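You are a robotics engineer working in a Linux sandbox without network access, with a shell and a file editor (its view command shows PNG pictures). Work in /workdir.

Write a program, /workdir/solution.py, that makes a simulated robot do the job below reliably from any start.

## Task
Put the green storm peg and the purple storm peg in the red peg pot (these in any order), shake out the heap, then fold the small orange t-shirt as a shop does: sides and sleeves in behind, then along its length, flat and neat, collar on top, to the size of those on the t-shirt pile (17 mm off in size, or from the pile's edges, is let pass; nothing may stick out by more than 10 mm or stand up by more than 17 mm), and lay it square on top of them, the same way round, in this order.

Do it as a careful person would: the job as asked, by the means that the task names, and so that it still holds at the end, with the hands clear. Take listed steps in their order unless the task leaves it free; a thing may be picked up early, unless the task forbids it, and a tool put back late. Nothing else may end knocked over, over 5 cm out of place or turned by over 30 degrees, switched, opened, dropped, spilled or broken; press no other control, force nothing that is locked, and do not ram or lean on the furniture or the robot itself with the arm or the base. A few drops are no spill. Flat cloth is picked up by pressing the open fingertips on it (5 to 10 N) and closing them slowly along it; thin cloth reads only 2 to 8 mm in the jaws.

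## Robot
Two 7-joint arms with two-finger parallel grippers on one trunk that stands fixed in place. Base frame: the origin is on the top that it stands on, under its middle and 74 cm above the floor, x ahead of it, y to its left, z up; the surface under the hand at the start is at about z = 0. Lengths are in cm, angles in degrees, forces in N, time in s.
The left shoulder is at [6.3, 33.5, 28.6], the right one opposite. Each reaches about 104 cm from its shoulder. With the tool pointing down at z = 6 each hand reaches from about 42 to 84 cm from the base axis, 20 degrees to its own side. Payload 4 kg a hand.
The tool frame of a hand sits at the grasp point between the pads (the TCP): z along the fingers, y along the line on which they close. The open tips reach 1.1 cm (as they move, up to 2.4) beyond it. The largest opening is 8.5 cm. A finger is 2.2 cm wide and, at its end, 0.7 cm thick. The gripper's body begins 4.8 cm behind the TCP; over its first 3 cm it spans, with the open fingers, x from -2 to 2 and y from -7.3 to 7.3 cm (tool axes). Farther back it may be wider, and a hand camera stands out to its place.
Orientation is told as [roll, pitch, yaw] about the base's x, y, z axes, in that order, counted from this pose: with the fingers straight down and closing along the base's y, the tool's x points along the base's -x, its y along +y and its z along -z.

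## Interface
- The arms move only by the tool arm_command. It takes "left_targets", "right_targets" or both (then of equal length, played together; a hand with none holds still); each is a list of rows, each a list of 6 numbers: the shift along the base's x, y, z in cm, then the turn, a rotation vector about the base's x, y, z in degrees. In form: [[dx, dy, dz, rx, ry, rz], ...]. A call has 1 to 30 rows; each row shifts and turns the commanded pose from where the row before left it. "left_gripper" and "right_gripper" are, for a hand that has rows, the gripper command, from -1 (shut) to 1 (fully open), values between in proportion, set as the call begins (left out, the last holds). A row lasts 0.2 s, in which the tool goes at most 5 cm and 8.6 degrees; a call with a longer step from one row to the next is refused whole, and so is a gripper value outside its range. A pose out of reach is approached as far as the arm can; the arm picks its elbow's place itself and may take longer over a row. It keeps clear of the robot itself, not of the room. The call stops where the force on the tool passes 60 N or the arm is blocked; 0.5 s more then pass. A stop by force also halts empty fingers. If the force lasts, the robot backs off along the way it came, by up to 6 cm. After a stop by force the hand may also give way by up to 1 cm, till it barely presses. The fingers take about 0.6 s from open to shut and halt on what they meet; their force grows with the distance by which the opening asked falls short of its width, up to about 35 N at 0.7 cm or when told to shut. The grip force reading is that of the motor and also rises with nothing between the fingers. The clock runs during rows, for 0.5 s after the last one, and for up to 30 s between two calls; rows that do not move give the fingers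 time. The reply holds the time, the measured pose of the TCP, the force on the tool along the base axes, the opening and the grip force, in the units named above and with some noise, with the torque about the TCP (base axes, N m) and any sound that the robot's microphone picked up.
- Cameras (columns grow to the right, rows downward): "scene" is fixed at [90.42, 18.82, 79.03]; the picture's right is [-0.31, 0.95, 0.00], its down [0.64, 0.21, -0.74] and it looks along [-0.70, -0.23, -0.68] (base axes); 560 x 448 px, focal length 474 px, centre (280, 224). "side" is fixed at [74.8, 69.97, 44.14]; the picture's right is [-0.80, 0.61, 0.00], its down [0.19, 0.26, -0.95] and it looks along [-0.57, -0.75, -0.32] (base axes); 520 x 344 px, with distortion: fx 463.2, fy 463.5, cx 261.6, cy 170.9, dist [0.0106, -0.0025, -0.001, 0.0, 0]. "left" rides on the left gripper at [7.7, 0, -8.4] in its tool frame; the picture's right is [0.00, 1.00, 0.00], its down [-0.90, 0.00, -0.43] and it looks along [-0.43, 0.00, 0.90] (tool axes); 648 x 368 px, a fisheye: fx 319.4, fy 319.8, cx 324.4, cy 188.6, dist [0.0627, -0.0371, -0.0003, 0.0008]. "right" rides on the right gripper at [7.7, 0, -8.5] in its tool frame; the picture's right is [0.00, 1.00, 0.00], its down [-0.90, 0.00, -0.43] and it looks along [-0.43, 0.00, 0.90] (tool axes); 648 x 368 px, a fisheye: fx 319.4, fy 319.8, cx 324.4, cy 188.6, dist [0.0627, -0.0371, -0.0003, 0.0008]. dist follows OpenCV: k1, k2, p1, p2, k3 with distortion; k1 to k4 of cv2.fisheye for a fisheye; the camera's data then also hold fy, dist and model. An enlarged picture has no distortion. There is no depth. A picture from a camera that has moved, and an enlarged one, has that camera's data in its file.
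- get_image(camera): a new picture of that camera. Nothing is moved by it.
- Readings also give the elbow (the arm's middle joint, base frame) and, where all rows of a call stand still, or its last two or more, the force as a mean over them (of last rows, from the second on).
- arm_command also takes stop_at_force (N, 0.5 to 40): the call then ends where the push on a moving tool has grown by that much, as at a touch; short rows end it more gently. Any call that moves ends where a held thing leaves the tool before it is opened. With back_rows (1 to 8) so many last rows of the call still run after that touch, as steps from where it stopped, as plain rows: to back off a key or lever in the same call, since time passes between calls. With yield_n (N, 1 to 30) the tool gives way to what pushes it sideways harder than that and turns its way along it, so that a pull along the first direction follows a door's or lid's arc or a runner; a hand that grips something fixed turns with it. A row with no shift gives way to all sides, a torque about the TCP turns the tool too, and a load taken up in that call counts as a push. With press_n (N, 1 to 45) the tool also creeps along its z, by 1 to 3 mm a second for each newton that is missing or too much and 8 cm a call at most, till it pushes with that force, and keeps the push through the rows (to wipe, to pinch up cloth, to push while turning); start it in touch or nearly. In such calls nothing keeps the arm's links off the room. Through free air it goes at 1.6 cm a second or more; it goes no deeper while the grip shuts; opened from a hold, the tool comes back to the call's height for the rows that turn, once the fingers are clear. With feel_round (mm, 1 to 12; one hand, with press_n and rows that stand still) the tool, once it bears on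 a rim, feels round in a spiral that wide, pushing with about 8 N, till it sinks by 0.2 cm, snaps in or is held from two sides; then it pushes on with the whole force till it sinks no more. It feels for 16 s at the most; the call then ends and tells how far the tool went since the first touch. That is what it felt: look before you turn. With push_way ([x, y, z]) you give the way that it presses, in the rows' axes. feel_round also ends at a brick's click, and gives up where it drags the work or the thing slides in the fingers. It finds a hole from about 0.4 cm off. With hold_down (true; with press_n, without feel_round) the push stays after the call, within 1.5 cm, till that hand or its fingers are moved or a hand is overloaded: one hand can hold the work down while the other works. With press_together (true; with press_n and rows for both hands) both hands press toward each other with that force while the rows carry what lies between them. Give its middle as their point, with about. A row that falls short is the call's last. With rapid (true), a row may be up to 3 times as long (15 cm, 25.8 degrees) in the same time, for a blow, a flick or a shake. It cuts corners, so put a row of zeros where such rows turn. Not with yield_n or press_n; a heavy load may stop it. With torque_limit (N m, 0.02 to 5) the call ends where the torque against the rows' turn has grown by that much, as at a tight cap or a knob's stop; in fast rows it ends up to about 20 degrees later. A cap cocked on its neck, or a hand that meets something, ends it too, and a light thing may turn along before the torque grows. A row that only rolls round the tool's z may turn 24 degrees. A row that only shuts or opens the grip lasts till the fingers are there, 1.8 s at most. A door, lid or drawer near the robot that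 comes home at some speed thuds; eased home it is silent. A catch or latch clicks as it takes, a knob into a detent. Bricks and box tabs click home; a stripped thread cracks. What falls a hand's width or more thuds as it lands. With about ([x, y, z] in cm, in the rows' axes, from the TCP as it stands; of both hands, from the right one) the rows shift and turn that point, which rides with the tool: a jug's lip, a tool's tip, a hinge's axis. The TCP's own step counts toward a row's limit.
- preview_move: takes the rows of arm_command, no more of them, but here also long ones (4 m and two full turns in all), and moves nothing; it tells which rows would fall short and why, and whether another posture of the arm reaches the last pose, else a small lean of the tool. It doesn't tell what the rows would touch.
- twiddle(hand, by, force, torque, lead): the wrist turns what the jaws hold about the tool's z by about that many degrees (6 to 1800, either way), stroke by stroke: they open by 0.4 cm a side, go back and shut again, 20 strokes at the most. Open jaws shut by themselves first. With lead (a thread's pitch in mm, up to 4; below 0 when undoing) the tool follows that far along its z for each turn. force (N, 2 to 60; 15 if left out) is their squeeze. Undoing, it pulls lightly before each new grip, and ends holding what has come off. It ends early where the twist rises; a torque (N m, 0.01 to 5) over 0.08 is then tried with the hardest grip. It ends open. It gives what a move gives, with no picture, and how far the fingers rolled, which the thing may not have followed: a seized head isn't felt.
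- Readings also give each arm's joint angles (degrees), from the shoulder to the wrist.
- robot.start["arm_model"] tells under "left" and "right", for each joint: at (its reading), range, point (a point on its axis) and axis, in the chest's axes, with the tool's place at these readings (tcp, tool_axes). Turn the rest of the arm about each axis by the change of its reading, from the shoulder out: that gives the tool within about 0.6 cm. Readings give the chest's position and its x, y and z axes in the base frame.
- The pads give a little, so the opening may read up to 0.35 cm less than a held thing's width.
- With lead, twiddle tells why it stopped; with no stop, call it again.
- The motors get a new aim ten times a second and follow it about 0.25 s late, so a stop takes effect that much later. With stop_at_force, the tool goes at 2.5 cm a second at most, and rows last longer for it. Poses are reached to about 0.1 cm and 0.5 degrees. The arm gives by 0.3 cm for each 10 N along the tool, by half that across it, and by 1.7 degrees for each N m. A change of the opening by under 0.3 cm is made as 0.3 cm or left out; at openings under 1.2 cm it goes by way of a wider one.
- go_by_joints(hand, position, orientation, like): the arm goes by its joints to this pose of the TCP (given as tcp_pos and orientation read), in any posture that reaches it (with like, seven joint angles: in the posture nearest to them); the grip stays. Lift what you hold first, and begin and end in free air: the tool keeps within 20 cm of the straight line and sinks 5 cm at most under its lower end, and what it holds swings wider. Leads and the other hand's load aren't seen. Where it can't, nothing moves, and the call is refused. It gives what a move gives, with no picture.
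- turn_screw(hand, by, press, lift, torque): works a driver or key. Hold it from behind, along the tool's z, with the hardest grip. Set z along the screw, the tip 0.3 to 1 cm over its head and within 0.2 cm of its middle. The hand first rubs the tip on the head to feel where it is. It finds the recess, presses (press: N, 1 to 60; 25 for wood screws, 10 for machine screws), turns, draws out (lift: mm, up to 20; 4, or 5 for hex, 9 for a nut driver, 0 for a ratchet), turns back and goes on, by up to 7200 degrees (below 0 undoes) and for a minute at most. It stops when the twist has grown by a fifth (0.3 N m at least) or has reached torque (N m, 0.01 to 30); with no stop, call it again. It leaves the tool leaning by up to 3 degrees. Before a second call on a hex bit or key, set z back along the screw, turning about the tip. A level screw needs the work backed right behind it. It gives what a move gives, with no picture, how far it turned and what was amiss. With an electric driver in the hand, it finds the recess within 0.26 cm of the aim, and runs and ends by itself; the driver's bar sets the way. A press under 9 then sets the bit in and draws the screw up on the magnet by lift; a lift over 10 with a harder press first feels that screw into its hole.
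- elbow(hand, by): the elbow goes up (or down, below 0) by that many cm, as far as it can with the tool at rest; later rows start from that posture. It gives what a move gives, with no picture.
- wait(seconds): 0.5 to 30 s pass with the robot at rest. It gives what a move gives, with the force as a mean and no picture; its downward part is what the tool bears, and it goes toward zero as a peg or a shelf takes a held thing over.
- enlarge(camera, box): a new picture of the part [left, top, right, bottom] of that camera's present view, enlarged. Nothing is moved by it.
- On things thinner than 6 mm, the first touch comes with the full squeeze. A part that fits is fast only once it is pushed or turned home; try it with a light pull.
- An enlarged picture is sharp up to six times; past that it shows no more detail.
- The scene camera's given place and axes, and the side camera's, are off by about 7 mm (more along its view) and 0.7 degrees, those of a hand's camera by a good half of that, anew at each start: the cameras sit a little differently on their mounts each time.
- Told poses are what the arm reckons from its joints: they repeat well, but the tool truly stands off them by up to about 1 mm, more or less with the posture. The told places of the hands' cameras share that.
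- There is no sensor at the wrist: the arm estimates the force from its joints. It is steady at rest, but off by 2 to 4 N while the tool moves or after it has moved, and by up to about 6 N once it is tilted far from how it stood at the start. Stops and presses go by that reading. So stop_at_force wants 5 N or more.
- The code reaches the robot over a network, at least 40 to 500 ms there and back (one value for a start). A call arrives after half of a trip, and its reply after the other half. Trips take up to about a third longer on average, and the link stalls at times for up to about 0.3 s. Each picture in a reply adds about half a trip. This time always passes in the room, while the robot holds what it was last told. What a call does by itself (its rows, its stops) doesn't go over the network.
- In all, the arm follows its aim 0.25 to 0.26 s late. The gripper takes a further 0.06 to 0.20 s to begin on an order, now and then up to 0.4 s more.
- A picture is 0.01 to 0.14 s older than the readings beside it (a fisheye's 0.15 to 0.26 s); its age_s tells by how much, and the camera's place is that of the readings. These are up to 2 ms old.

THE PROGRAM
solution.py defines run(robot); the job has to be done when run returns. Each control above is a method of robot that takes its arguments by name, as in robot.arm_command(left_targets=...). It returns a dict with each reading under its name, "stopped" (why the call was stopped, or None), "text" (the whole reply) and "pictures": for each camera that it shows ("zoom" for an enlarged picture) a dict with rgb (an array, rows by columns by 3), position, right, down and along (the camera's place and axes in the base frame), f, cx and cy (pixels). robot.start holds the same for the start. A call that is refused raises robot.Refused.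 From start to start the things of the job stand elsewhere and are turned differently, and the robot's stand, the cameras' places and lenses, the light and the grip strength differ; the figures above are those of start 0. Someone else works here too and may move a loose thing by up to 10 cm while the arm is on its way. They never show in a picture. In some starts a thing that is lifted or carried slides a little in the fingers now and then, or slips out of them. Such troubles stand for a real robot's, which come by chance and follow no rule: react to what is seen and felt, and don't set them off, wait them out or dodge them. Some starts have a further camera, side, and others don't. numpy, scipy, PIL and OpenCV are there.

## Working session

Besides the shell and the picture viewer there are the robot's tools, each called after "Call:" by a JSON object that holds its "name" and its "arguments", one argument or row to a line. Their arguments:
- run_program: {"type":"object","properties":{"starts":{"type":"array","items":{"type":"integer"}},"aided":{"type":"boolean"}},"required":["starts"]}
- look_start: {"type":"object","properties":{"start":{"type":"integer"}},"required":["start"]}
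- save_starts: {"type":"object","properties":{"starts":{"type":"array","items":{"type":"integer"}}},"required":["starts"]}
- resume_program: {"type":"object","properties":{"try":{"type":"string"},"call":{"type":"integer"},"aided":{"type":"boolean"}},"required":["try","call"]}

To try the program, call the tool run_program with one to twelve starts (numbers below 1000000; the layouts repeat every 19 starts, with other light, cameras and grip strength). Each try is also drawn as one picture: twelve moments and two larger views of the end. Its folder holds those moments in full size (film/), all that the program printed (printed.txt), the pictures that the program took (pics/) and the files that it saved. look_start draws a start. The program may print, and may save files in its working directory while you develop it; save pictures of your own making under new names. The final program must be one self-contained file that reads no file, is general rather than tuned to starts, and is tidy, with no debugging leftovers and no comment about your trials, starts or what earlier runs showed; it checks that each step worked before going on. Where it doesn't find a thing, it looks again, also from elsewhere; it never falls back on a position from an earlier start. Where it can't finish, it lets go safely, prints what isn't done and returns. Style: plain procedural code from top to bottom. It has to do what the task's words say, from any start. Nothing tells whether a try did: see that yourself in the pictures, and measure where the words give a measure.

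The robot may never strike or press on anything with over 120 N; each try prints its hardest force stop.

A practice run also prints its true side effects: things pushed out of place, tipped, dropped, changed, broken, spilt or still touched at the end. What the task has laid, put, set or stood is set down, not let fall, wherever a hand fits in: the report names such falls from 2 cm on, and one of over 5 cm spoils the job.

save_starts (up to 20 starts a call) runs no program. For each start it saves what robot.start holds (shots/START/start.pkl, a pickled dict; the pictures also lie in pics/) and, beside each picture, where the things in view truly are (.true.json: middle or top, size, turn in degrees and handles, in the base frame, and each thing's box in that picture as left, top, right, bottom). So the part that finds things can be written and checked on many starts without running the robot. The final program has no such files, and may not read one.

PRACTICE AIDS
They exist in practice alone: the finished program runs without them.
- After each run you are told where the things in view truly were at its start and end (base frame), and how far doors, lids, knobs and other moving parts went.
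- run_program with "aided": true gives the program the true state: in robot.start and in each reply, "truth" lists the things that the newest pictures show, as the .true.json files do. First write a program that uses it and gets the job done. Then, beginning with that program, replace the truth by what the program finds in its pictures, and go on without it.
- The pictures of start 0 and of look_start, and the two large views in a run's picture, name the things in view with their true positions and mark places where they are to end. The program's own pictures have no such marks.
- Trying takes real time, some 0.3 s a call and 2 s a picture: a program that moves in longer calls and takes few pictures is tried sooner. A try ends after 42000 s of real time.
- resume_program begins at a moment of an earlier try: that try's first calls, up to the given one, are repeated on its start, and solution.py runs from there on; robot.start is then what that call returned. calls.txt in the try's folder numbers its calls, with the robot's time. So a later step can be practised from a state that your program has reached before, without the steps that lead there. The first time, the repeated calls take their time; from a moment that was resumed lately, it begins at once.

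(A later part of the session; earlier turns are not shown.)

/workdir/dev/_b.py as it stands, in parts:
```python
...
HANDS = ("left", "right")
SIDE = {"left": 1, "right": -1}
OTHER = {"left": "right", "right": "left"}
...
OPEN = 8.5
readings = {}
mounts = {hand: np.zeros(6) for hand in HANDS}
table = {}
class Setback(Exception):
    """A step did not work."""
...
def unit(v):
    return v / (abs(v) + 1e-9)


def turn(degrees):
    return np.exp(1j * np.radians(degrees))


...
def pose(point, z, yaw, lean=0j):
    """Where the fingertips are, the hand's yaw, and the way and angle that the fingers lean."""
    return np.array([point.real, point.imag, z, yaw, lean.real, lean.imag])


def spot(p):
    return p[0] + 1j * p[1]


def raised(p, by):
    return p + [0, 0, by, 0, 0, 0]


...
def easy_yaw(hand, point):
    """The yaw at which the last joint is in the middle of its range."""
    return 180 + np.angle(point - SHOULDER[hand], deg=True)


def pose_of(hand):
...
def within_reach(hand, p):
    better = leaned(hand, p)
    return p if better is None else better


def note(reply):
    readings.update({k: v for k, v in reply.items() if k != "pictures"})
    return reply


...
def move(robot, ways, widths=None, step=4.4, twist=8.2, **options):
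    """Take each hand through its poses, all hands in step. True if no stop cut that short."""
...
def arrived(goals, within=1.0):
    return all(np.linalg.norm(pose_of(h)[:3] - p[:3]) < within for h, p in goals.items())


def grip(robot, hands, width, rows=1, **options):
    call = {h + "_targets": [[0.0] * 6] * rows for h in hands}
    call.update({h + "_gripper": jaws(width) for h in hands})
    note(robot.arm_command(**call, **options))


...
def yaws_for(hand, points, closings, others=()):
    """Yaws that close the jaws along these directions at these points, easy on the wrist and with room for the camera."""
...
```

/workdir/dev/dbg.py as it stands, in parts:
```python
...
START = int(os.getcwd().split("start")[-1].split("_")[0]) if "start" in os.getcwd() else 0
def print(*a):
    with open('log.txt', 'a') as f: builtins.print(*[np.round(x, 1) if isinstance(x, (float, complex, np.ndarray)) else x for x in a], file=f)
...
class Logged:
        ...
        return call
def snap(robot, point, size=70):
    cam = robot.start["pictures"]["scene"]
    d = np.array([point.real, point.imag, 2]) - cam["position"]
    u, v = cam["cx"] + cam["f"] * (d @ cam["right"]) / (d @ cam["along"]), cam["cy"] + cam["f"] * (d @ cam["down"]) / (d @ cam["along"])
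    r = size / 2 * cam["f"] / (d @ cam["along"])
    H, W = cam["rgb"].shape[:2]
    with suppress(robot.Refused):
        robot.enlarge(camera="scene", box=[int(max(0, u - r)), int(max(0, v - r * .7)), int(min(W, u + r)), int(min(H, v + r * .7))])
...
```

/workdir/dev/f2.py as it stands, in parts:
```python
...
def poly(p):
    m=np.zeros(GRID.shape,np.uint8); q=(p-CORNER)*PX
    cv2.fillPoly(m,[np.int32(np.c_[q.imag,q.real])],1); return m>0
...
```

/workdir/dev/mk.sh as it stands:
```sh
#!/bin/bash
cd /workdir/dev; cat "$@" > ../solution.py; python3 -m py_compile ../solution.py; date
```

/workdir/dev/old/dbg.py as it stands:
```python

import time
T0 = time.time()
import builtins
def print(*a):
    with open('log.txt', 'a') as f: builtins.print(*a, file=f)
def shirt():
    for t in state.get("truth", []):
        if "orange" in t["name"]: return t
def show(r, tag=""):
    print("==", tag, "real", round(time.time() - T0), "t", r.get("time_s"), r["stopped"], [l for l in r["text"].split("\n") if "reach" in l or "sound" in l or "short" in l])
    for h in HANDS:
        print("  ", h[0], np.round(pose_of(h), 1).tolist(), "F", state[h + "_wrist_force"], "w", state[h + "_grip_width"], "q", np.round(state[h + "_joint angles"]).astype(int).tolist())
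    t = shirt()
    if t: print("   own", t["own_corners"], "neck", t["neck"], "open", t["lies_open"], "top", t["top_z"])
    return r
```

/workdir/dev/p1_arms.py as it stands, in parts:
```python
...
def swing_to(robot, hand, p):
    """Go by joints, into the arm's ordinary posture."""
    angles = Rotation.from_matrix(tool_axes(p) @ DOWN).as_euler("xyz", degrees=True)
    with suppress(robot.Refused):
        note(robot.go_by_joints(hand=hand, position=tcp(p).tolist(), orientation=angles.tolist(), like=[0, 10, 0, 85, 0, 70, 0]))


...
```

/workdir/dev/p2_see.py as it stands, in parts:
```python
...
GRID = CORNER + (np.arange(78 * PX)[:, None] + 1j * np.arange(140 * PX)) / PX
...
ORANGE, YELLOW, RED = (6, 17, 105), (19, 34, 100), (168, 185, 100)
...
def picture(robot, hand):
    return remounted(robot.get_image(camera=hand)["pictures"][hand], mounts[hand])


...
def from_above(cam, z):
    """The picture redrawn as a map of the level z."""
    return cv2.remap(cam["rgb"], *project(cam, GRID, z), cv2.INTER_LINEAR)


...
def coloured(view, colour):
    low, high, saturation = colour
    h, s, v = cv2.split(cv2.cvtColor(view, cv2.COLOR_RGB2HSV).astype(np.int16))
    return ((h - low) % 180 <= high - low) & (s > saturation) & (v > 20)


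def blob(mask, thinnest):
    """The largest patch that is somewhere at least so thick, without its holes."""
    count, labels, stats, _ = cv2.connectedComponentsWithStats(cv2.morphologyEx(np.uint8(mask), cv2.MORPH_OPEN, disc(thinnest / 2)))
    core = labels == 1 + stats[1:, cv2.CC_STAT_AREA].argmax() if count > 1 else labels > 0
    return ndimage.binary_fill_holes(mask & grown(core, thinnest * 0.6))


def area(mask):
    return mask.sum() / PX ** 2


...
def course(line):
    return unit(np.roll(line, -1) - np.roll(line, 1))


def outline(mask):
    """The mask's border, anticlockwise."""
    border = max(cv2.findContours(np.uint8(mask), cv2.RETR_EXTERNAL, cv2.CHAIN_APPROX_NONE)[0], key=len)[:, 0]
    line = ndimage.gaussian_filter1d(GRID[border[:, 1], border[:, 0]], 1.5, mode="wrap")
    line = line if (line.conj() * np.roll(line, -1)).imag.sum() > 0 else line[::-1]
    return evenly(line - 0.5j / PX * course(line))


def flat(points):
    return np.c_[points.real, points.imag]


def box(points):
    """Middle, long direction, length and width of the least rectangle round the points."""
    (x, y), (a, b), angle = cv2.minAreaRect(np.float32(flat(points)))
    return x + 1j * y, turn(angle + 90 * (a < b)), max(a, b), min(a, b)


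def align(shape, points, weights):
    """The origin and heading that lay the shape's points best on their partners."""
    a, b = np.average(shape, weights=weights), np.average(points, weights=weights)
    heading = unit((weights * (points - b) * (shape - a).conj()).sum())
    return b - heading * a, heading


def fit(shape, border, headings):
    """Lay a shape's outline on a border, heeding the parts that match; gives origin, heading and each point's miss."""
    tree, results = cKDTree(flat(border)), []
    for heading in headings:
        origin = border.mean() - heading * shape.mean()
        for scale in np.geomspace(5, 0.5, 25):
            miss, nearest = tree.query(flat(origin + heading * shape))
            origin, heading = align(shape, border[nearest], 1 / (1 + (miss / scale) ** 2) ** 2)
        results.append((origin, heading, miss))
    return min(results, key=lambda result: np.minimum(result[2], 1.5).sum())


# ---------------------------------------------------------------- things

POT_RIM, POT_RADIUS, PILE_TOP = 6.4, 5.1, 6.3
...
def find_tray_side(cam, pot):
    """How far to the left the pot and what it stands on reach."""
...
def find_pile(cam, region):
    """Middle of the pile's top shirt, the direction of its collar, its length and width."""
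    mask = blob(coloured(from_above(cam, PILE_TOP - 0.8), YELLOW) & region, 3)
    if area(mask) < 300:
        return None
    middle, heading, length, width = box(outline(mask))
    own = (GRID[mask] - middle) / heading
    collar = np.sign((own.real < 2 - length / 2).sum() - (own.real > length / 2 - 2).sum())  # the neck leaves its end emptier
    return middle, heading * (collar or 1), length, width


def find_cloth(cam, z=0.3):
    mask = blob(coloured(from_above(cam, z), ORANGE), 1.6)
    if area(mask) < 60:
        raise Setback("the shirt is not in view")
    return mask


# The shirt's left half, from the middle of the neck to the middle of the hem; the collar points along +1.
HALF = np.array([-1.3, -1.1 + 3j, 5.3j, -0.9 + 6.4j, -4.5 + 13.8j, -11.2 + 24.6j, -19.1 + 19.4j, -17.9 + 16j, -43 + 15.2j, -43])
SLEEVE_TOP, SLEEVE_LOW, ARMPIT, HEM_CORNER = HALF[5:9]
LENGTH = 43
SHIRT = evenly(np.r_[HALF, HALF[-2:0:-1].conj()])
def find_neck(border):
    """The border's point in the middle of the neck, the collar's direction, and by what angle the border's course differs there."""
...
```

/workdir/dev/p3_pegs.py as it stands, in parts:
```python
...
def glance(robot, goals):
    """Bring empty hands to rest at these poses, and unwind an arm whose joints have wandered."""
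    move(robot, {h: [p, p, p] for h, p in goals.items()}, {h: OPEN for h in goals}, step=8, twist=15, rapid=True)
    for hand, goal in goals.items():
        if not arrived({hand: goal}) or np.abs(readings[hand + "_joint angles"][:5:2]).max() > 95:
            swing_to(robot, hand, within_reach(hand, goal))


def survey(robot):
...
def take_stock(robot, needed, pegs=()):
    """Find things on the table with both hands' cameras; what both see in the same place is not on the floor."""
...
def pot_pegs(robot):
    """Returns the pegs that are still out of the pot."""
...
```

View /workdir/v/a.png

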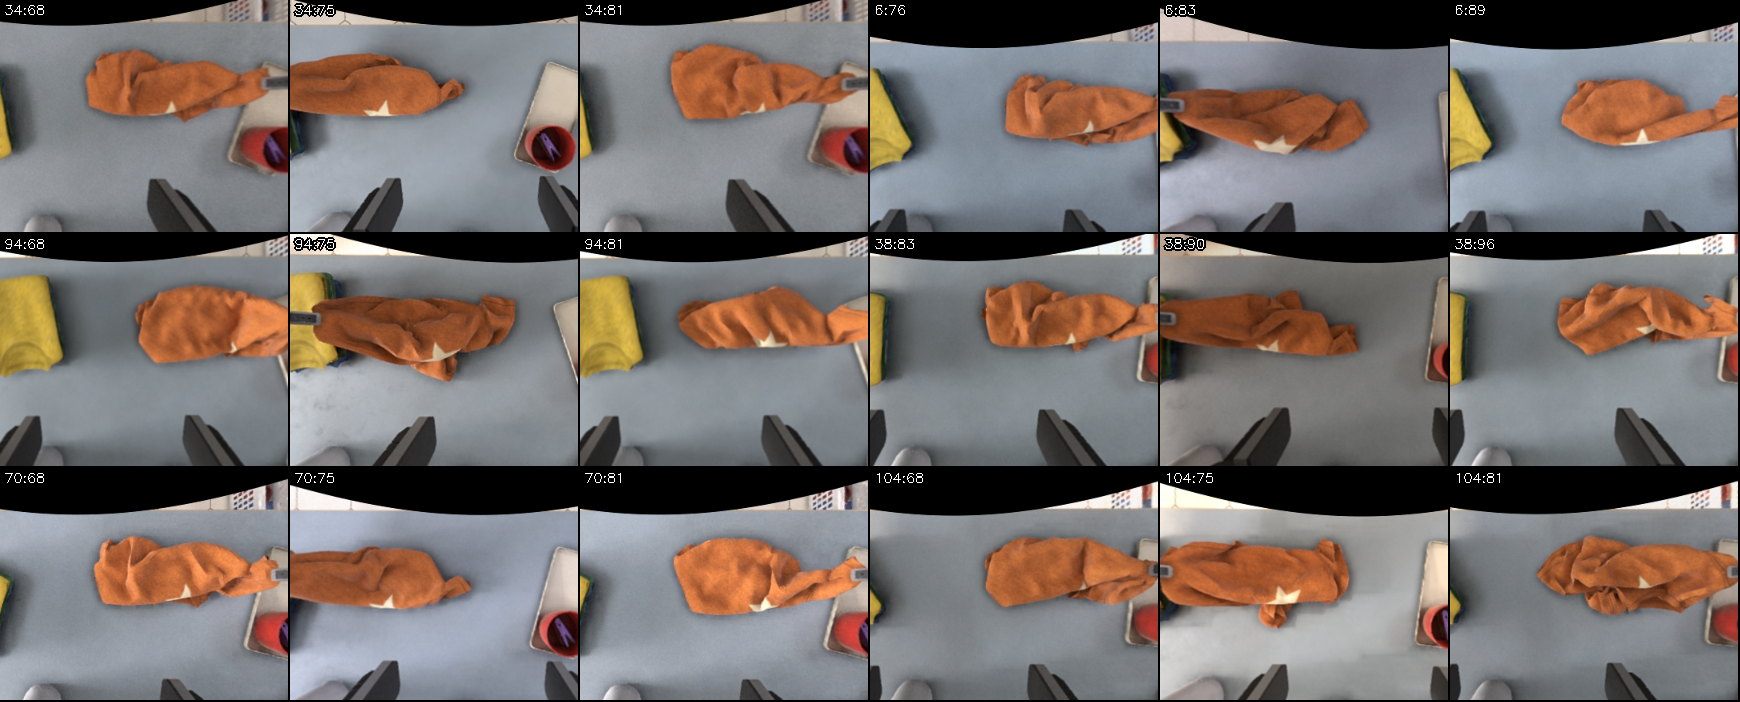

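```bash
cd /workdir/dev; cp p4_cloth.py old/p4_009.py; cp r_all.py old/r_all_009.py
python3 - <<'E'
s=open('p2_see.py').read()
a=s.index('def fit('); b=s.index('# ---------------------------------------------------------------- things')
s=s[:a]+'''def fit(shape, border, origin, heading):
    """Lay a shape's outline on a border, heeding the parts that match; gives origin, heading and each point's miss."""
    tree = cKDTree(flat(border))
    for scale in np.geomspace(3, 0.5, 40):
        miss, nearest = tree.query(flat(origin + heading * shape))
        origin, heading = align(shape, border[nearest], 1 / (1 + (miss / scale) ** 2) ** 2)
    return origin, heading, miss


'''+s[b:]
s=s.replace('''# The shirt's left half''','''def shows_print(cam, mask):
    return area(blob(mask & ~coloured(from_above(cam, 0.3), ORANGE), 1.5)) > 12


# The shirt's left half''')
open('p2_see.py','w').write(s)
E
cat > p4_cloth.py <<'E'

# ---------------------------------------------------------------- handling cloth

def holds_cloth(hand):
    return 0.05 < readings[hand + "_grip_width"] < 2.3


def find_room(robot):
    """Note how far the table is bare between the tray and the pile."""
    take_stock(robot, ("pile", "pot"))
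    pile, heading, length, width = table["pile"]
    table["left"] = pile.imag - (abs(heading.imag) * length + abs(heading.real) * width) / 2
    table["right"] = find_tray_side(picture(robot, "right"), table["pot"])
    table["mid"] = (table["left"] + table["right"]) / 2


def bare(points, margin):
    return ((points.imag > table["right"] + margin - 2) & (points.imag < table["left"] - margin)
            & (points.real > 11) & (points.real < table["edge"] - 0.5))


def look(robot, y):
    glance(robot, {"left": pose(table["edge"] - 26 + 1j * y, 49.8, 180, 14), "right": pose(36 + 1j * (y - 38), 42, 180)})
    return picture(robot, "left")


def come_down(robot, places, width, force=7):
    """Bring the fingertips to press on these places."""
    places = {h: within_reach(h, p) for h, p in places.items()}
    places = {h: raised(p, 0.7 + 1.2 * np.sin(np.radians(abs(spot(p[4:]))))) for h, p in places.items()}
    move(robot, {h: [raised(p, 10), raised(p, 10), p] for h, p in places.items()}, {h: width for h in places}, step=[8, 8, 3], twist=15, rapid=True)
    if not arrived(places, 2):
        raise Setback("a place on the shirt is out of reach")
    grip(robot, places, width, 4, press_n=force)


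def pinch(robot, places, width, force=7):
    for wider in (0, 1.5):
        come_down(robot, places, width + wider, force)
        grip(robot, places, 0, 2, press_n=force)
        places = {h: p for h, p in places.items() if not holds_cloth(h)}
        if not places:
            return
        print("missed", *places)
    raise Setback("a pinch missed the cloth")


def carry(robot, ways, holding=None, **options):
    if not move(robot, ways, **options) or not all(holds_cloth(h) for h in holding or ways):
        raise Setback("the cloth was lost or held up on the way")


def carry_both(robot, stations, **options):
    carry(robot, {h: [station[h] for station in stations] for h in stations[0]}, **options)


def release(robot, hands, width=3.5, wipe=0j, away=0j):
    here = {h: pose_of(h) for h in hands}
    move(robot, {h: [p, p, p, p + pose(wipe, 0, 0), p + pose(wipe + away, 5, 0), p + pose(wipe + away, 12, 0)] for h, p in here.items()},
         {h: width for h in hands}, step=[1, 1, 1, 1.5, 2.5, 4.4])


def put_back(robot):
    """Bring cloth that is still held to the middle of the table, and let go of it."""
    holding = [h for h in HANDS if holds_cloth(h)]
    if holding and max(pose_of(h)[2] for h in holding) > 4:
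        ends = {h: pose(table["edge"] - 22 + 1j * (table["mid"] + 9 * SIDE[h]), 5, pose_of(h)[3]) for h in holding}
        for h in set(HANDS) - set(holding):
            move(robot, {h: [raised(pose_of(h), 8), pose(34 + 1j * (table["mid"] + 40 * SIDE[h]), 36, 180)]}, {h: OPEN})
        move(robot, {h: [raised(pose_of(h), 8), raised(p, 45), p] for h, p in ends.items()})
    release(robot, HANDS)


def drag(robot, pulls):
    """Slide the cloth over the table under pressed fingertips; each hand has a start and an end."""
    yaws = {h: np.clip(180, *(easy_yaw(h, a) + np.array([-60, 60]))) for h, (a, _) in pulls.items()}
    come_down(robot, {h: pose(a, 0, yaws[h]) for h, (a, _) in pulls.items()}, 2)
    move(robot, {h: [pose_of(h) + pose(b - a, 0, 0)] for h, (a, b) in pulls.items()}, step=2, press_n=7)
    move(robot, {h: [raised(pose_of(h), 12)] for h in pulls})


# ---------------------------------------------------------------- shaking out

def inward(mask, point):
    return unit(GRID[mask & (abs(GRID - point) < 5)].mean() - point)


def take_tip(robot, hand, mask, score):
    """Pinch the cloth where its border scores best; gives the place, and the yaw that turns the cloth toward the other hand."""
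    border = outline(mask)
    tip = border[(score(border) - 100 * ~bare(border, 3)).argmax()]
    way = inward(mask, tip)
    yaw = yaws_for(hand, [tip], [way])[0]
    pinch(robot, {hand: pose(tip + 1.2 * way, 0, yaw)}, 4)
    yaw += np.angle(-1j * SIDE[hand] / way, deg=True)
    return tip, np.clip(yaw, 45 - 25 * SIDE[hand], 315 - 25 * SIDE[hand])


def shake_out(robot, hand, mask, score, rounds):
    """Hang the shirt from one tip after another, each the farthest from the last, till it is held by a sleeve and a hem corner."""
    x, mid, yaws = table["edge"] - 17, table["mid"], {}

    def over(hand, out, z, lean, x=x):
        return pose(x + 1j * (mid + SIDE[hand] * out), z, yaws[hand], -1j * SIDE[hand] * lean)

    glance(robot, {OTHER[hand]: pose(36 + 1j * (mid - 40 * SIDE[hand]), 36, 180)})
    _, yaws[hand] = take_tip(robot, hand, mask, score)
    for _ in range(rounds):
        other, side = OTHER[hand], SIDE[hand]
        if other in yaws:
            carry(robot, {hand: [over(hand, 12, 34, 25)], other: [over(other, 15, 24, 25)]}, [hand])
        top, aside = over(hand, -18, 58, 40), pose(34 + 1j * (mid - 42 * side), 36, 180)
        carry(robot, {hand: [raised(pose_of(hand), 0.5), raised(pose_of(hand), 1), over(hand, 0, 50, 30), top],
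                      other: [pose_of(other), pose_of(other), aside, aside]}, [hand], widths={other: OPEN})
        carry(robot, {hand: [raised(top, -12), top, raised(top, -12), top, top, top]}, step=14, rapid=True)
        held = over(hand, 32, 22, 35)
        carry(robot, {hand: [raised(top, -7), held], other: [aside, pose(x - 8 + 1j * (mid - 12 * side), 36, 180, 14)]}, [hand], step=4)
        tip, yaws[other] = take_tip(robot, other, find_cloth(picture(robot, other)), lambda p: abs(p - spot(held)) * ((held[1] - p.imag) * side > 0))
        hand = other

    def stretched(beyond, z, span, lean):
        return {h: over(h, span / 2, z, lean, table["edge"] + beyond) for h in HANDS}

    carry_both(robot, [stretched(-9, 35, min(abs(tip - spot(held)), 37), 25)])
    move(robot, {h: [p] for h, p in stretched(-9, 35, 55, 25).items()}, step=0.5, stop_at_force=6)
    span = min((pose_of("left") - pose_of("right"))[1] - 1, table["left"] - table["right"] - 3)
    print("span", span, abs(tip - spot(held)))
    snap(robot, x + 8 + 1j * mid, 80, 22)
    carry_both(robot, [stretched(3, 35, span, 20), stretched(3, V["low"], span, 20), stretched(-12, 6, span, 10), stretched(-33.5, 2, span, 0)], step=3.5)
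    release(robot, HANDS)


def lay_out(robot, mask):
    """Lift the shirt by the top edges of its sleeves and lay it down with the collar over the table's edge."""
    border = outline(mask)
    neck, heading, misfit = find_neck(border)
    print("neck", border[neck], np.angle(heading, deg=True), misfit)
    if misfit > 17 or heading.real < 0.2:
        raise Setback("the shirt's neck does not show")
    places, yaws, spans = {}, {}, {}
    for h in HANDS:
        edge = np.roll(border, -neck)[SIDE[h] * np.arange(66)]
        ahead = course(border)[(neck + SIDE[h] * np.arange(66)) % len(border)] / heading
        tip = 36 + np.append(np.angle(ahead[36:] / 1j, deg=True) * SIDE[h] > 85, True).argmax()
        k = min(tip - 5, 44)
        while k > 30 and not bare(edge[k] + 1.5j * ahead[k] * heading, 3):
            k -= 1
        way = 1j * unit(ahead[k - 3:k + 3].sum()) * heading
        pair = yaws_for(h, [edge[k], 40 + 1j * (table["mid"] + 20 * SIDE[h])], [way, -turn(25 * SIDE[h])], [table["pile"][0]])
        places[h], yaws[h], spans[h] = pose(edge[k] + 1.3 * way, 0, pair[0]), pair[1], SHIRT[k].imag - 1.5
        print(h, "tip", tip, "k", k, edge[k], np.angle(way, deg=True), pair)
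    pinch(robot, places, 4)
    y, end = lane(), table["edge"] - 1.5

    def hung(x, z, lean):
        return {h: pose(x + 1j * (y + SIDE[h] * spans[h]), z, yaws[h], -1j * SIDE[h] * lean) for h in HANDS}

    carry(robot, {h: [raised(pose_of(h), 10), hung(34, 44, 20)[h]] for h in HANDS})
    carry_both(robot, [hung(24, 42, 20), hung(34, 46, 20), hung(24, 42, 20), hung(24, 42, 20)], step=11, rapid=True)
    carry_both(robot, [hung(max(end - 35, 17), 40, 15), hung(max(end - 35, 17), 37, 15), hung(end - 3, 4.5, 0), hung(end, 1.5, 0)], step=3.5)
    release(robot, HANDS)


def lane():
    """Where the open shirt has room, as near as may be straight ahead of the robot."""
    spare = max(0, (table["left"] - table["right"]) / 2 - 26)
    return np.clip(0, table["mid"] - spare, table["mid"] + spare)


def home():
    """Where the middle of the shirt's top edge is to lie."""
    return max(table["edge"] - 0.5, 11.5 + LENGTH) + 1j * lane()


def corner_of(border, way):
    return border[(border / way).real.argmax()]


def sided(point, side):
    return point.real + 1j * side * point.imag


def pull_straight(robot, mask):
    border = outline(mask)
    pulls = {}
    for h in HANDS:
        inside = 3 - 3j * SIDE[h]
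        pulls[h] = corner_of(border, -1 + 0.6j * SIDE[h]) + inside, home() + sided(HEM_CORNER, SIDE[h]) + inside + 0.6j * SIDE[h]
    drag(robot, pulls)


def spread(robot):
    """Get the shirt to lie flat on its front, collar away from the robot; gives its border, origin and heading."""
    hand, way = "right", None
    for attempt in range(V["attempts"]):
        try:
            mask = find_cloth(look(robot, table["mid"]))
            middle = GRID[mask].mean()
            score = (lambda p: abs(p - middle)) if way is None else (lambda p, way=way: (p / unit(way)).real)
            rounds = V["rounds"] if attempt == 0 else 3
            first, hand = hand, OTHER[hand]
            way = 0.5 + 1j * SIDE[hand]
            shake_out(robot, first, mask, score, rounds)
            mask = find_cloth(look(robot, table["mid"]))
            for _ in range(3):
                lay_out(robot, mask)
                pull_straight(robot, find_cloth(look(robot, lane())))
                cam = look(robot, lane())
                mask = find_cloth(cam)
                if shows_print(cam, mask):
                    way = -1 - 0.6j * SIDE[hand]
                    raise Setback("the shirt lies on its back")
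                border = outline(mask)
                origin, heading, miss = fit(SHIRT, border, border.mean() - SHIRT.mean(), 1)
                print("fit", origin, np.angle(heading, deg=True), "area", area(mask), "miss", np.percentile(miss, [50, 80, 95, 100]))
                if area(mask) > 1370 and np.percentile(miss, 95) < 2.2:
                    return border, origin, heading
        except Setback as trouble:
            print("SETBACK", trouble)
            put_back(robot)
    raise Setback("the shirt would not lie flat")


# ---------------------------------------------------------------- folding

def fold_over(robot, ends, height, rise):
    """Carry what the hands hold in an arc to these ends."""
    ways = {}
    for h, end in ends.items():
        start = pose_of(h)
        line = end - spot(start)
        ways[h] = [pose(spot(start) + line * (1 - np.cos(np.pi * t)) / 2, start[2] + height * t + (1 + rise * abs(line) / 2) * np.sin(np.pi * t),
                        start[3], spot(start[4:]) * (1 - t)) for t in np.linspace(0, 1, 7)[1:]]
    carry(robot, ways, step=3)
    release(robot, ends, 3, V["wipe"] * unit(line), 2 * unit(line))


def fold_side(robot, hand, border, origin, heading, creases):
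    """Fold the hand's side of the shirt onto its back, along a line this far from the middle at the sleeve and at the hem."""
    side = SIDE[hand]
    own = sided((border - origin) / heading, side)
    bites = {hand: own[abs(own - (SLEEVE_TOP + SLEEVE_LOW) / 2).argmin()] - 0.9j, OTHER[hand]: corner_of(own, -1 + 1j) + 1.3 - 0.7j}
    print("bites", *bites.values(), creases)
    points = {h: origin + heading * sided(b, side) for h, b in bites.items()}
    pinch(robot, {h: pose(p, 0, yaws_for(h, [p], [1j * heading], [table["pile"][0]])[0]) for h, p in points.items()}, 3)
    ends = {h: b.real + 1j * (2 * crease - b.imag + slack) for (h, b), crease, slack in zip(bites.items(), creases, V["slacks"])}
    fold_over(robot, {h: origin + heading * sided(end, side) for h, end in ends.items()}, 1.2, 0.6)


def side_line(border, origin, heading, side):
    """How far from the middle the shirt's side runs, at the sleeve and at the hem."""
    own = (border - origin) / heading
    own = own[(own.imag * side > 4) & (own.real < -6) & (own.real > 3 - LENGTH)]
    print("side", side, np.array([(own.imag * side)[abs(own.real - x).argmin()] for x in (-6, -12, -18, -24, -30, -36, -40)]))
    return np.polyval(np.polyfit(own.real, own.imag * side, 1), [-15, 1.5 - LENGTH])


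def fold_sides(robot, border, origin, heading):
    width = table["pile"][3]
    half = (border - origin) / heading
    half = half[half.imag > -4]
    fold_side(robot, "right", border, origin, heading, [width / 2] * 2)
    if origin.imag > 3:
        starts = {"left": origin + heading * (-37 - 1j), "right": origin + heading * (-9 - 6j)}
        drag(robot, {h: (p, (p - origin) / heading + origin.real) for h, p in starts.items()})
        origin, heading = origin.real + 0j, 1
    border = outline(find_cloth(look(robot, origin.imag), 0.5))
    origin, heading, miss = fit(half, border, origin, heading)
    print("fit", origin, np.angle(heading, deg=True), "miss", np.percentile(miss, [50, 80, 95, 100]))
    fold_side(robot, "left", border, origin, heading, np.clip(width - side_line(border, origin, heading, -1), 8, 10.8))
    return origin, heading


def fold_hem(robot, origin, heading):
    border = outline(find_cloth(look(robot, origin.imag), 0.7))
    left, right = side_line(border, origin, heading, 1), side_line(border, origin, heading, -1)
    own = (border - origin) / heading
    top = own.real.max()
    bites = {}
    for h, y in (("left", left[1] - 2.6), ("right", 2.6 - right[1])):
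        bites[h] = own[abs(own.imag - y) < 1.1].real.min() + 1.2 + 1j * y
    print("strip", left, right, "top", top, *bites.values())
    pinch(robot, {h: pose(origin + heading * b, 0.3, 180 + np.angle(heading, deg=True) + 70 * SIDE[h]) for h, b in bites.items()}, 4)
    shift = 1j * ((left[0] - right[0]) - (left[1] - right[1])) / 2
    crease = top - table["pile"][2] + 0.4
    fold_over(robot, {h: origin + heading * (2 * crease - b.conjugate() - V["hem"] + shift) for h, b in bites.items()}, 2.0, 0.75)


def find_bundle(cam, z, about):
    """Middle, direction, length and width of the folded shirt, which points about this way."""
    middle, heading, length, width = box(outline(find_cloth(cam, z)))
    if abs((heading / about).real) < 0.7:
        heading, length, width = heading * 1j, width, length
    return middle, heading * np.sign((heading / about).real), length, width


def lay_on_pile(robot, middle, heading, length, width):
    pile, collar = table["pile"][:2]
    across = {h: 1j * SIDE[h] * (width / 2 - 2.8) for h in HANDS} if V["hands"] == 2 else {"left": 0j}
    yaw = 270 if V["hands"] == 2 else 90
    pinch(robot, {h: pose(middle + heading * (a + V["deep"] - length / 2), 1.0, yaw + np.angle(heading, deg=True)) for h, a in across.items()}, V["bite"], V["force"])

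    def held(point, z, way, lean=0):
        return {h: pose(point + way * a, z, yaw + np.angle(way, deg=True), -lean * way) for h, a in across.items()}

    end = pile - collar * (length / 2 - V["deep"] - V["bite"] / 2 + 0.5)
    carry_both(robot, [held(middle - 5 * heading, 13, heading), held(middle + 4 * heading, 24, heading), held(middle + 4 * heading, PILE_TOP + 26, heading)], step=3)
    snap(robot, middle + 4 * heading, 45, 22)
    carry_both(robot, [held(end + 20 * collar, PILE_TOP + 26, -collar), held(end + 20 * collar, PILE_TOP + 21, -collar)], step=3)
    snap(robot, pile, 50, 18)
    carry_both(robot, [held(end + 12 * collar, PILE_TOP + 15, -collar, V["lean"] / 2)], step=2)
    snap(robot, pile, 50, 14)
    carry_both(robot, [held(end + 3 * collar, PILE_TOP + 5, -collar, V["lean"]), held(end, PILE_TOP + 1.5, -collar, V["lean"])], step=2)
    release(robot, across, V["bite"], 0j, -2.0 * collar)
E
cat > r_all.py <<'E'


BASE = dict(attempts=3, rounds=3, low=14, slacks=(2.5, 0), wipe=0, hem=3, hands=2, deep=1.5, bite=5, force=7, lean=0)
V = dict(BASE, **[dict(rounds=2, hands=1, lean=30),
                  dict(rounds=3, wipe=3),
                  dict(rounds=4, hands=1, wipe=3, bite=7, deep=2, force=12, slacks=(2.5, 0.7)),
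                  dict(rounds=2, bite=7, deep=2, force=12, slacks=(2.5, -0.7)),
                  dict(rounds=3, hands=1, lean=45, bite=6, force=10, wipe=2),
                  dict(rounds=4, bite=6, lean=20, force=10, wipe=2)][START // 19 % 6])


def finish(robot, border, origin, heading):
    origin, heading = fold_sides(robot, border, origin, heading)
    fold_hem(robot, origin, heading)
    take_stock(robot, ("pile",))
    bundle = find_bundle(look(robot, origin.imag), 1.2, heading)
    print("folded", bundle[0], np.angle(bundle[1], deg=True), *bundle[2:], "pile", table["pile"][0], np.angle(table["pile"][1], deg=True), *table["pile"][2:])
    snap(robot, bundle[0], 34)
    lay_on_pile(robot, *bundle)
    inspect(robot)


def inspect(robot):
    pile, collar = table["pile"][:2]
    move(robot, {h: [raised(pose_of(h), 15)] for h in HANDS if pose_of(h)[2] < 25})
    glance(robot, {"right": pose(36 - 10j, 40, 180), "left": pose(pile + 8j, 38, 90)})
    b = find_bundle(picture(robot, "left"), PILE_TOP + 1.2, collar)
    print("on pile: off", (b[0] - pile) / collar, "turn", np.angle(b[1] / collar, deg=True), "size", *b[2:])
    snap(robot, pile, 40, 8)
    glance(robot, {"right": pose(pile - 24j, 7, 270, 60j)})
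    picture(robot, "right")


def run(robot):
    robot = Logged(robot)
    note(robot.start)
    print(V)
    survey(robot)
    print("left out", pot_pegs(robot))
    find_room(robot)
    print("STATE", repr(table), repr({h: m.round(3).tolist() for h, m in mounts.items()}))
    try:
        finish(robot, *spread(robot))
    except Setback as trouble:
        print("SETBACK", trouble)
        put_back(robot)
E
python3 - <<'E'
s=open('dbg.py').read()
s=s.replace('def snap(robot, point, size=70):','def snap(robot, point, size=70, z=2):').replace('point.real, point.imag, 2]','point.real, point.imag, z]')
open('dbg.py','w').write(s)
E
cat f2.py; grep -n "PILE_LENGTH\|PILE_WIDTH" p*.py; grep -h "^{'edge" ../runs/009*/log.txt | grep -o "'pile': ([^{]*), 'pot\|'pile'.*'left': np" | cut -c1-200
```

```text
from fake import *
sys.path.insert(0,'/workdir'); import solution as S
from solution import *
if os.path.exists('log.txt'): os.remove('log.txt')
def poly(p):
    m=np.zeros(GRID.shape,np.uint8); q=(p-CORNER)*PX
    cv2.fillPoly(m,[np.int32(np.c_[q.imag,q.real])],1); return m>0
for edge,left,right,pile,head in ((52.5,38.5,-12,34.5+49.5j,188),(58,26.2,-21.5,40.5+37.3j,189),(55,36,-18,35.2+49.3j,159),(53,30,-27,32.6+43.3j,203)):
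    r=Fake(6,lambda c:load('../runs/004_start6/pics/'+('006_right' if c=='right' else '007_left')+'.png'))
    r.get_image0=r.get_image; r.get_image=lambda camera: r.get_image0('left' if camera=='scene' else camera)
    R=Logged(r); S.note(r.start)
    S.table.update(edge=edge,left=left,right=right,mid=(left+right)/2,pile=(pile,turn(head)),pot=25+1j*(right-7)); mid=S.table['mid']
    S.print('#########',edge,mid)
    S.swing_to(R,"left", pose(40 + 35j, 38, 150)); S.swing_to(R,"right", pose(40 - 25j, 38, 210))
    heap=abs(GRID-32-1j*mid)<10
    S.find_cloth=lambda cam,z=0: poly(edge-17+1j*mid+np.array([20j,4,-20j,-4]))
    look(R,mid); shake_out(R,'right',heap,lambda p:p.real,3)
    h=turn(-38.6); o=edge-33.5+1j*(mid-22)-h*sided(SLEEVE_TOP,-1)
    look(R,mid); lay_out(R,poly(o+h*SHIRT))
    look(R,lane()); pull_straight(R,poly(home()+8+SHIRT))
    look(R,lane()); fold_side(R,'right',home(),1+0j,9.3)
    o=home().real+0j
    look(R,lane()); drag(R,{"left": (home()-37-6j, o - 37 - 6j), "right": (home()-9-6j, o - 9 - 6j)})
    look(R,0); fold_side(R,'left',o,1+0j,9.3)
    look(R,0); fold_hem(R,poly(o+np.array([9.4j,-9.4j,-43-9.4j,-43+9.4j])))
    look(R,0); lay_on_pile(R,poly(o+np.array([9.4j,-9.4j,-23-9.4j,-23+9.4j])))
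    S.print('time',r.t)
'pile': ((32.480621337890625+51.07685470581055j), np.complex128(-0.8535544083083634-0.5210037159726979j), 21.814252853393555, 18.030197143554688), 'pot': np.complex128(25.28849806422766-26.10124125048
'pile': ((34.58429718017578+49.37752151489258j), np.complex128(-0.9865808741497658-0.1632733253225522j), 21.944597244262695, 18.181665420532227), 'pot': np.complex128(28.001599605465735-19.68114122401
'pile': ((37.32426071166992+46.93336486816406j), np.complex128(-0.9981689939818287+0.06048685355764532j), 22.05059242248535, 18.21314239501953), 'pot': np.complex128(32.34712163906843-29.4214293342896
'pile': ((32.88679504394531+43.21464157104492j), np.complex128(-0.9137133577771044-0.40635932352991394j), 21.544580459594727, 18.06007194519043), 'pot': np.complex128(21.8248882399435-33.5214619108724
'pile': ((28.6524658203125+50.45806121826172j), np.complex128(-0.9518298145346726+0.3066268157922438j), 22.151817321777344, 18.08757209777832), 'pot': np.complex128(23.91860283351994-23.07998966912533
'pile': ((40.60572814941406+37.356266021728516j), np.complex128(-0.9840344890579611-0.1779778759970955j), 21.674062728881836, 18.03998565673828), 'pot': np.complex128(29.440254485435712-33.41354497431
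```

```bash
cd /workdir/dev; python3 - <<'E'
s=open('p2_see.py').read()
s=s.replace("    return middle, heading * (collar or 1), length, width","    return middle, heading * (collar or 1), length + 0.6, width + 0.6  # with the rounded rim")
open('p2_see.py','w').write(s)
s=open('f2.py').read()
a=s.index("    S.table.update")
s=s[:a]+'''    S.table.update(edge=edge,left=left,right=right,mid=(left+right)/2,pile=(pile,turn(head),22.5,18.7),pot=25+1j*(right-7)); mid=S.table['mid']
    S.V.update(hands=1+(edge>54),lean=30,wipe=3)
    S.print('#########',edge,mid)
    S.swing_to(R,"left", pose(40 + 35j, 38, 150)); S.swing_to(R,"right", pose(40 - 25j, 38, 210))
    heap=abs(GRID-32-1j*mid)<10
    S.find_cloth=lambda cam,z=0: poly(edge-17+1j*mid+np.array([5j,4,-5j,-4]))
    look(R,mid); shake_out(R,'right',heap,lambda p:p.real,3)
    h=turn(-38.6); o=edge-33.5+1j*(mid-22)-h*sided(SLEEVE_TOP,-1)
    look(R,mid); lay_out(R,poly(o+h*SHIRT))
    look(R,lane()); pull_straight(R,poly(home()+8+SHIRT))
    o=home().real+1j*lane()*(lane()<3)
    shapes=[poly(o+SHIRT.real+1j*np.maximum(SHIRT.imag,-9.4)),poly(o+SHIRT.real+1j*np.clip(SHIRT.imag,-9.4,9.4)),poly(o+np.array([9.4j,-9.4j,-23-9.4j,-23+9.4j])),poly(pile+turn(head)*(11.5+np.array([9.4j,-9.4j,-23-9.4j,-23+9.4j])))]
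    S.find_cloth=lambda cam,z=0: shapes.pop(0)
    S.take_stock=lambda *a:0
    look(R,lane()); finish(R,home()+SHIRT,home(),1+0j)
    put_back(R)
    S.print('time',r.t)
'''
open('f2.py','w').write(s)
E
./mk.sh p1_arms.py p2_see.py p3_pegs.py p4_cloth.py dbg.py r_all.py; python3 f2.py && grep -v "picture\|snap" log.txt | grep -v "^[0-9]* .* t .*real [0-9]*   " | cut -c1-220 | head -80; grep "lay_on_pile/carry_both" log.txt | sed 's/ F\[[^]]*\]//g; s/ t .*real [0-9]*//' | cut -c1-220
```

```text
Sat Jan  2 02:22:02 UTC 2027Traceback (most recent call last):
  File "/workdir/dev/f2.py", line 18, in <module>
    look(R,mid); shake_out(R,'right',heap,lambda p:p.real,3)
    ~~~~^^^^^^^
  File "/workdir/solution.py", line 937, in look
    snap(robot, 35 + 1j * y, 60)
    ~~~~^^^^^^^^^^^^^^^^^^^^^^^^
  File "/workdir/solution.py", line 930, in snap
    robot.enlarge(camera="scene", box=[int(max(0, u - r)), int(max(0, v - r * .7)), int(min(W, u + r)), int(min(H, v + r * .7))])
    ~~~~~~~~~~~~~^^^^^^^^^^^^^^^^^^^^^^^^^^^^^^^^^^^^^^^^^^^^^^^^^^^^^^^^^^^^^^^^^^^^^^^^^^^^^^^^^^^^^^^^^^^^^^^^^^^^^^^^^^^^^^^^
  File "/workdir/solution.py", line 909, in call
    r = getattr(s.r, name)(**k); s.n += 1
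        ~~~~~~~^^^^^^^^^^^
AttributeError: 'Fake' object has no attribute 'enlarge'
```

```bash
cd /workdir/dev; sed -i 's/^def poly/S.snap=lambda *a:0\ndef poly/' f2.py; python3 f2.py && grep -v "picture\|snap" log.txt | grep -v "^[0-9]* .* t .*real [0-9]*   " | cut -c1-220 | head -60; grep "lay_on_pile/carry_both" log.txt | sed 's/ F\[[^]]*\]//g; s/ t .*real [0-9]*//' | cut -c1-220
```

```text
######### 52.5 13.2
span 47.5 36.8
neck (42+4.1j) -38.8 3.6
left tip 57 k 44 (48.9+23.6j) 173.4 [ 83.4 115. ]
right tip 56 k 44 (24.5-7j) 109.7 [199.7 245. ]
bites (-15+21.2j) (-41.6+14.5j) [9.35, 9.35]
fit (54.4+0j) 0.2 miss [0.1 0.2 0.2 0.3]
side -1 [9.5 9.5 9.5 9.5 9.4 9.4 9.4]
bites (-15.1+21j) (-41.6+14.5j) [9.2 9.3]
side 1 [9.5 9.5 9.5 9.5 9.6 9.6 9.6]
side -1 [9.5 9.5 9.5 9.5 9.4 9.4 9.4]
strip [9.5 9.6] [9.5 9.4] top -0.0 (-41.9+7j) (-41.9-6.8j)
folded (42.9-0j) 0.0 23.2 19.0 pile (34.5+49.5j) -172.0 22.5 18.7
on pile: off (0.1+0.1j) turn -0.1 size 23.1 19.2
time 218.7
######### 58 2.3
span 44.7 36.7
neck (47.6-6.8j) -38.4 2.8
left tip 57 k 44 (54.5+12.8j) 173.1 [ 83.1 115. ]
right tip 57 k 44 (30.1-17.9j) 110.3 [200.3 245. ]
bites (-15+21.2j) (-41.6+14.5j) [9.35, 9.35]
fit (57.3+2.3j) -0.2 miss [0.1 0.2 0.3 0.4]
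side -1 [9.6 9.7 9.7 9.7 9.7 9.7 9.7]
bites (-15.1+21.1j) (-41.6+14.1j) [9. 9.]
side 1 [9.4 9.3 9.3 9.3 9.3 9.3 9.3]
side -1 [9.6 9.7 9.7 9.7 9.7 9.7 9.7]
strip [9.3 9.3] [9.7 9.7] top 0.1 (-41.8+6.7j) (-41.8-7.1j)
folded (45.9+2.2j) 0.0 23.2 19.0 pile (40.5+37.3j) -171.0 22.5 18.7
on pile: off (0.1+0.1j) turn 0.1 size 23.2 18.9
time 212.5
######### 55 9.0
span 51 36.8
neck (44.6+0.1j) -38.3 4.6
left tip 56 k 44 (51.5+19.6j) 172.6 [ 82.6 115. ]
right tip 57 k 44 (27.2-11.2j) 109.4 [199.4 245. ]
bites (-15+21.2j) (-41.6+14.5j) [9.35, 9.35]
fit (54.4+0j) 0.2 miss [0.1 0.2 0.2 0.3]
side -1 [9.5 9.5 9.5 9.5 9.4 9.4 9.4]
bites (-15.1+21j) (-41.6+14.5j) [9.2 9.3]
side 1 [9.5 9.5 9.5 9.5 9.6 9.6 9.6]
side -1 [9.5 9.5 9.5 9.5 9.4 9.4 9.4]
strip [9.5 9.6] [9.5 9.4] top -0.0 (-41.9+7j) (-41.9-6.8j)
folded (42.9-0j) 0.0 23.2 19.0 pile (35.2+49.3j) 159.0 22.5 18.7
on pile: off (0.1+0.1j) turn 0.0 size 23.2 18.9
time 219.7
######### 53 1.5
span 54.0 36.7
neck (42.6-7.5j) -38.3 4.5
left tip 56 k 44 (49.5+12.2j) 172.5 [ 82.5 115. ]
right tip 57 k 44 (25.1-18.7j) 109.6 [199.6 245. ]
bites (-15+21.2j) (-41.6+14.5j) [9.35, 9.35]
fit (54.4+0j) 0.2 miss [0.1 0.2 0.2 0.3]
side -1 [9.5 9.5 9.5 9.5 9.4 9.4 9.4]
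bites (-15.1+21j) (-41.6+14.5j) [9.2 9.3]
side 1 [9.5 9.5 9.5 9.5 9.6 9.6 9.6]
side -1 [9.5 9.5 9.5 9.5 9.4 9.4 9.4]
strip [9.5 9.6] [9.5 9.4] top -0.0 (-41.9+7j) (-41.9-6.8j)
folded (42.9-0j) 0.0 23.2 19.0 pile (32.6+43.3j) -157.0 22.5 18.7
on pile: off (0.1+0.1j) turn -0.0 size 23.3 19.2
time 216.1
83 lay_on_pile/carry_both/carry/move   L[46.9,0,32.3,90,0,-0.0] w0.3 q[14,40,-59,57,34,98,29]
84 lay_on_pile/carry_both/carry/move   L[22.7,47.8,27.3,98,0,0.0] w0.3 q[-111,45,-125,117,36,93,60]
85 lay_on_pile/carry_both/carry/move   L[30.6,49,21.3,98,-14.9,-2.1] w0.3 q[-79,46,-91,105,39,93,60]
86 lay_on_pile/carry_both/carry/move   L[42.5,50.6,7.8,98,-29.7,-4.2] w0.3 q[-50,69,-68,77,50,101,63]
78 lay_on_pile/carry_both/carry/move   L[49.9,8.9,32.3,270,0,-0.0] w0.3 q[-119,-46,-93,64,-49,106,-82] R[49.9,-4.5,32.3,270,0,0.0] w0.3 q[8,40,-60,58,34,97,35]
79 lay_on_pile/carry_both/carry/move   L[27.7,42.1,27.3,279,0,0.0] w0.3 q[-102,-20,-56,115,-17,77,-47] R[29.8,28.8,27.3,279,1.8,4.7] w0.3 q[58,56,-52,30,43,99,17]
80 lay_on_pile/carry_both/carry/move   L[35.6,43.3,21.3,279,-14.8,-2.3] w0.3 q[-154,-31,-111,101,-21,82,-50] R[37.7,30.1,21.3,279,-7.2,12.8] w0.3 q[46,63,-57,31,38,89,27]
81 lay_on_pile/carry_both/carry/move   L[47.5,45.2,7.8,279,-29.6,-4.7] w0.3 q[-173,-63,-126,70,-32,95,-55] R[49.5,31.9,7.8,279,-9,26.0] w0.3 q[35,77,-61,32,37,69,42]
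83 lay_on_pile/carry_both/carry/move   L[46.9,6.7,32.3,270,0,-0.0] w0.3 q[21,25,-19,68,8,88,-129] R[46.9,-6.7,32.3,270,0,0.0] w0.3 q[4,33,-56,67,27,92,36]
84 lay_on_pile/carry_both/carry/move   L[26.5,59.8,27.3,249,-0,0.0] w0.3 q[-36,5,19,104,-2,72,-14] R[21.7,47.3,27.3,249,5.8,29.4] w0.3 q[70,58,-42,31,40,68,-21]
85 lay_on_pile/carry_both/carry/move   L[34,57,21.3,249,-14,5.4] w0.3 q[-20,19,13,99,8,71,-39] R[29.2,44.4,21.3,249,-7.1,28.4] w0.3 q[56,64,-51,30,32,68,-8]
86 lay_on_pile/carry_both/carry/move   L[45.2,52.7,7.8,249,-28,10.8] w0.3 q[-8,49,12,80,9,76,-56] R[40.4,40.1,7.8,249,-17.4,33.4] w0.3 q[40,79,-59,31,25,62,12]
80 lay_on_pile/carry_both/carry/move   L[46.9,0,32.3,90,0,-0.0] w0.3 q[17,37,-47,58,26,95,34]
81 lay_on_pile/carry_both/carry/move   L[21.6,38.7,27.3,113,0,-0.0] w0.3 q[-40,-20,-12,123,-4,76,96]
82 lay_on_pile/carry_both/carry/move   L[29,41.8,21.3,113,-13.8,-5.9] w0.3 q[-38,10,-19,113,2,73,85]
83 lay_on_pile/carry_both/carry/move   L[40.1,46.5,7.8,113,-27.6,-11.7] w0.3 q[-31,47,-15,87,8,78,81]
```

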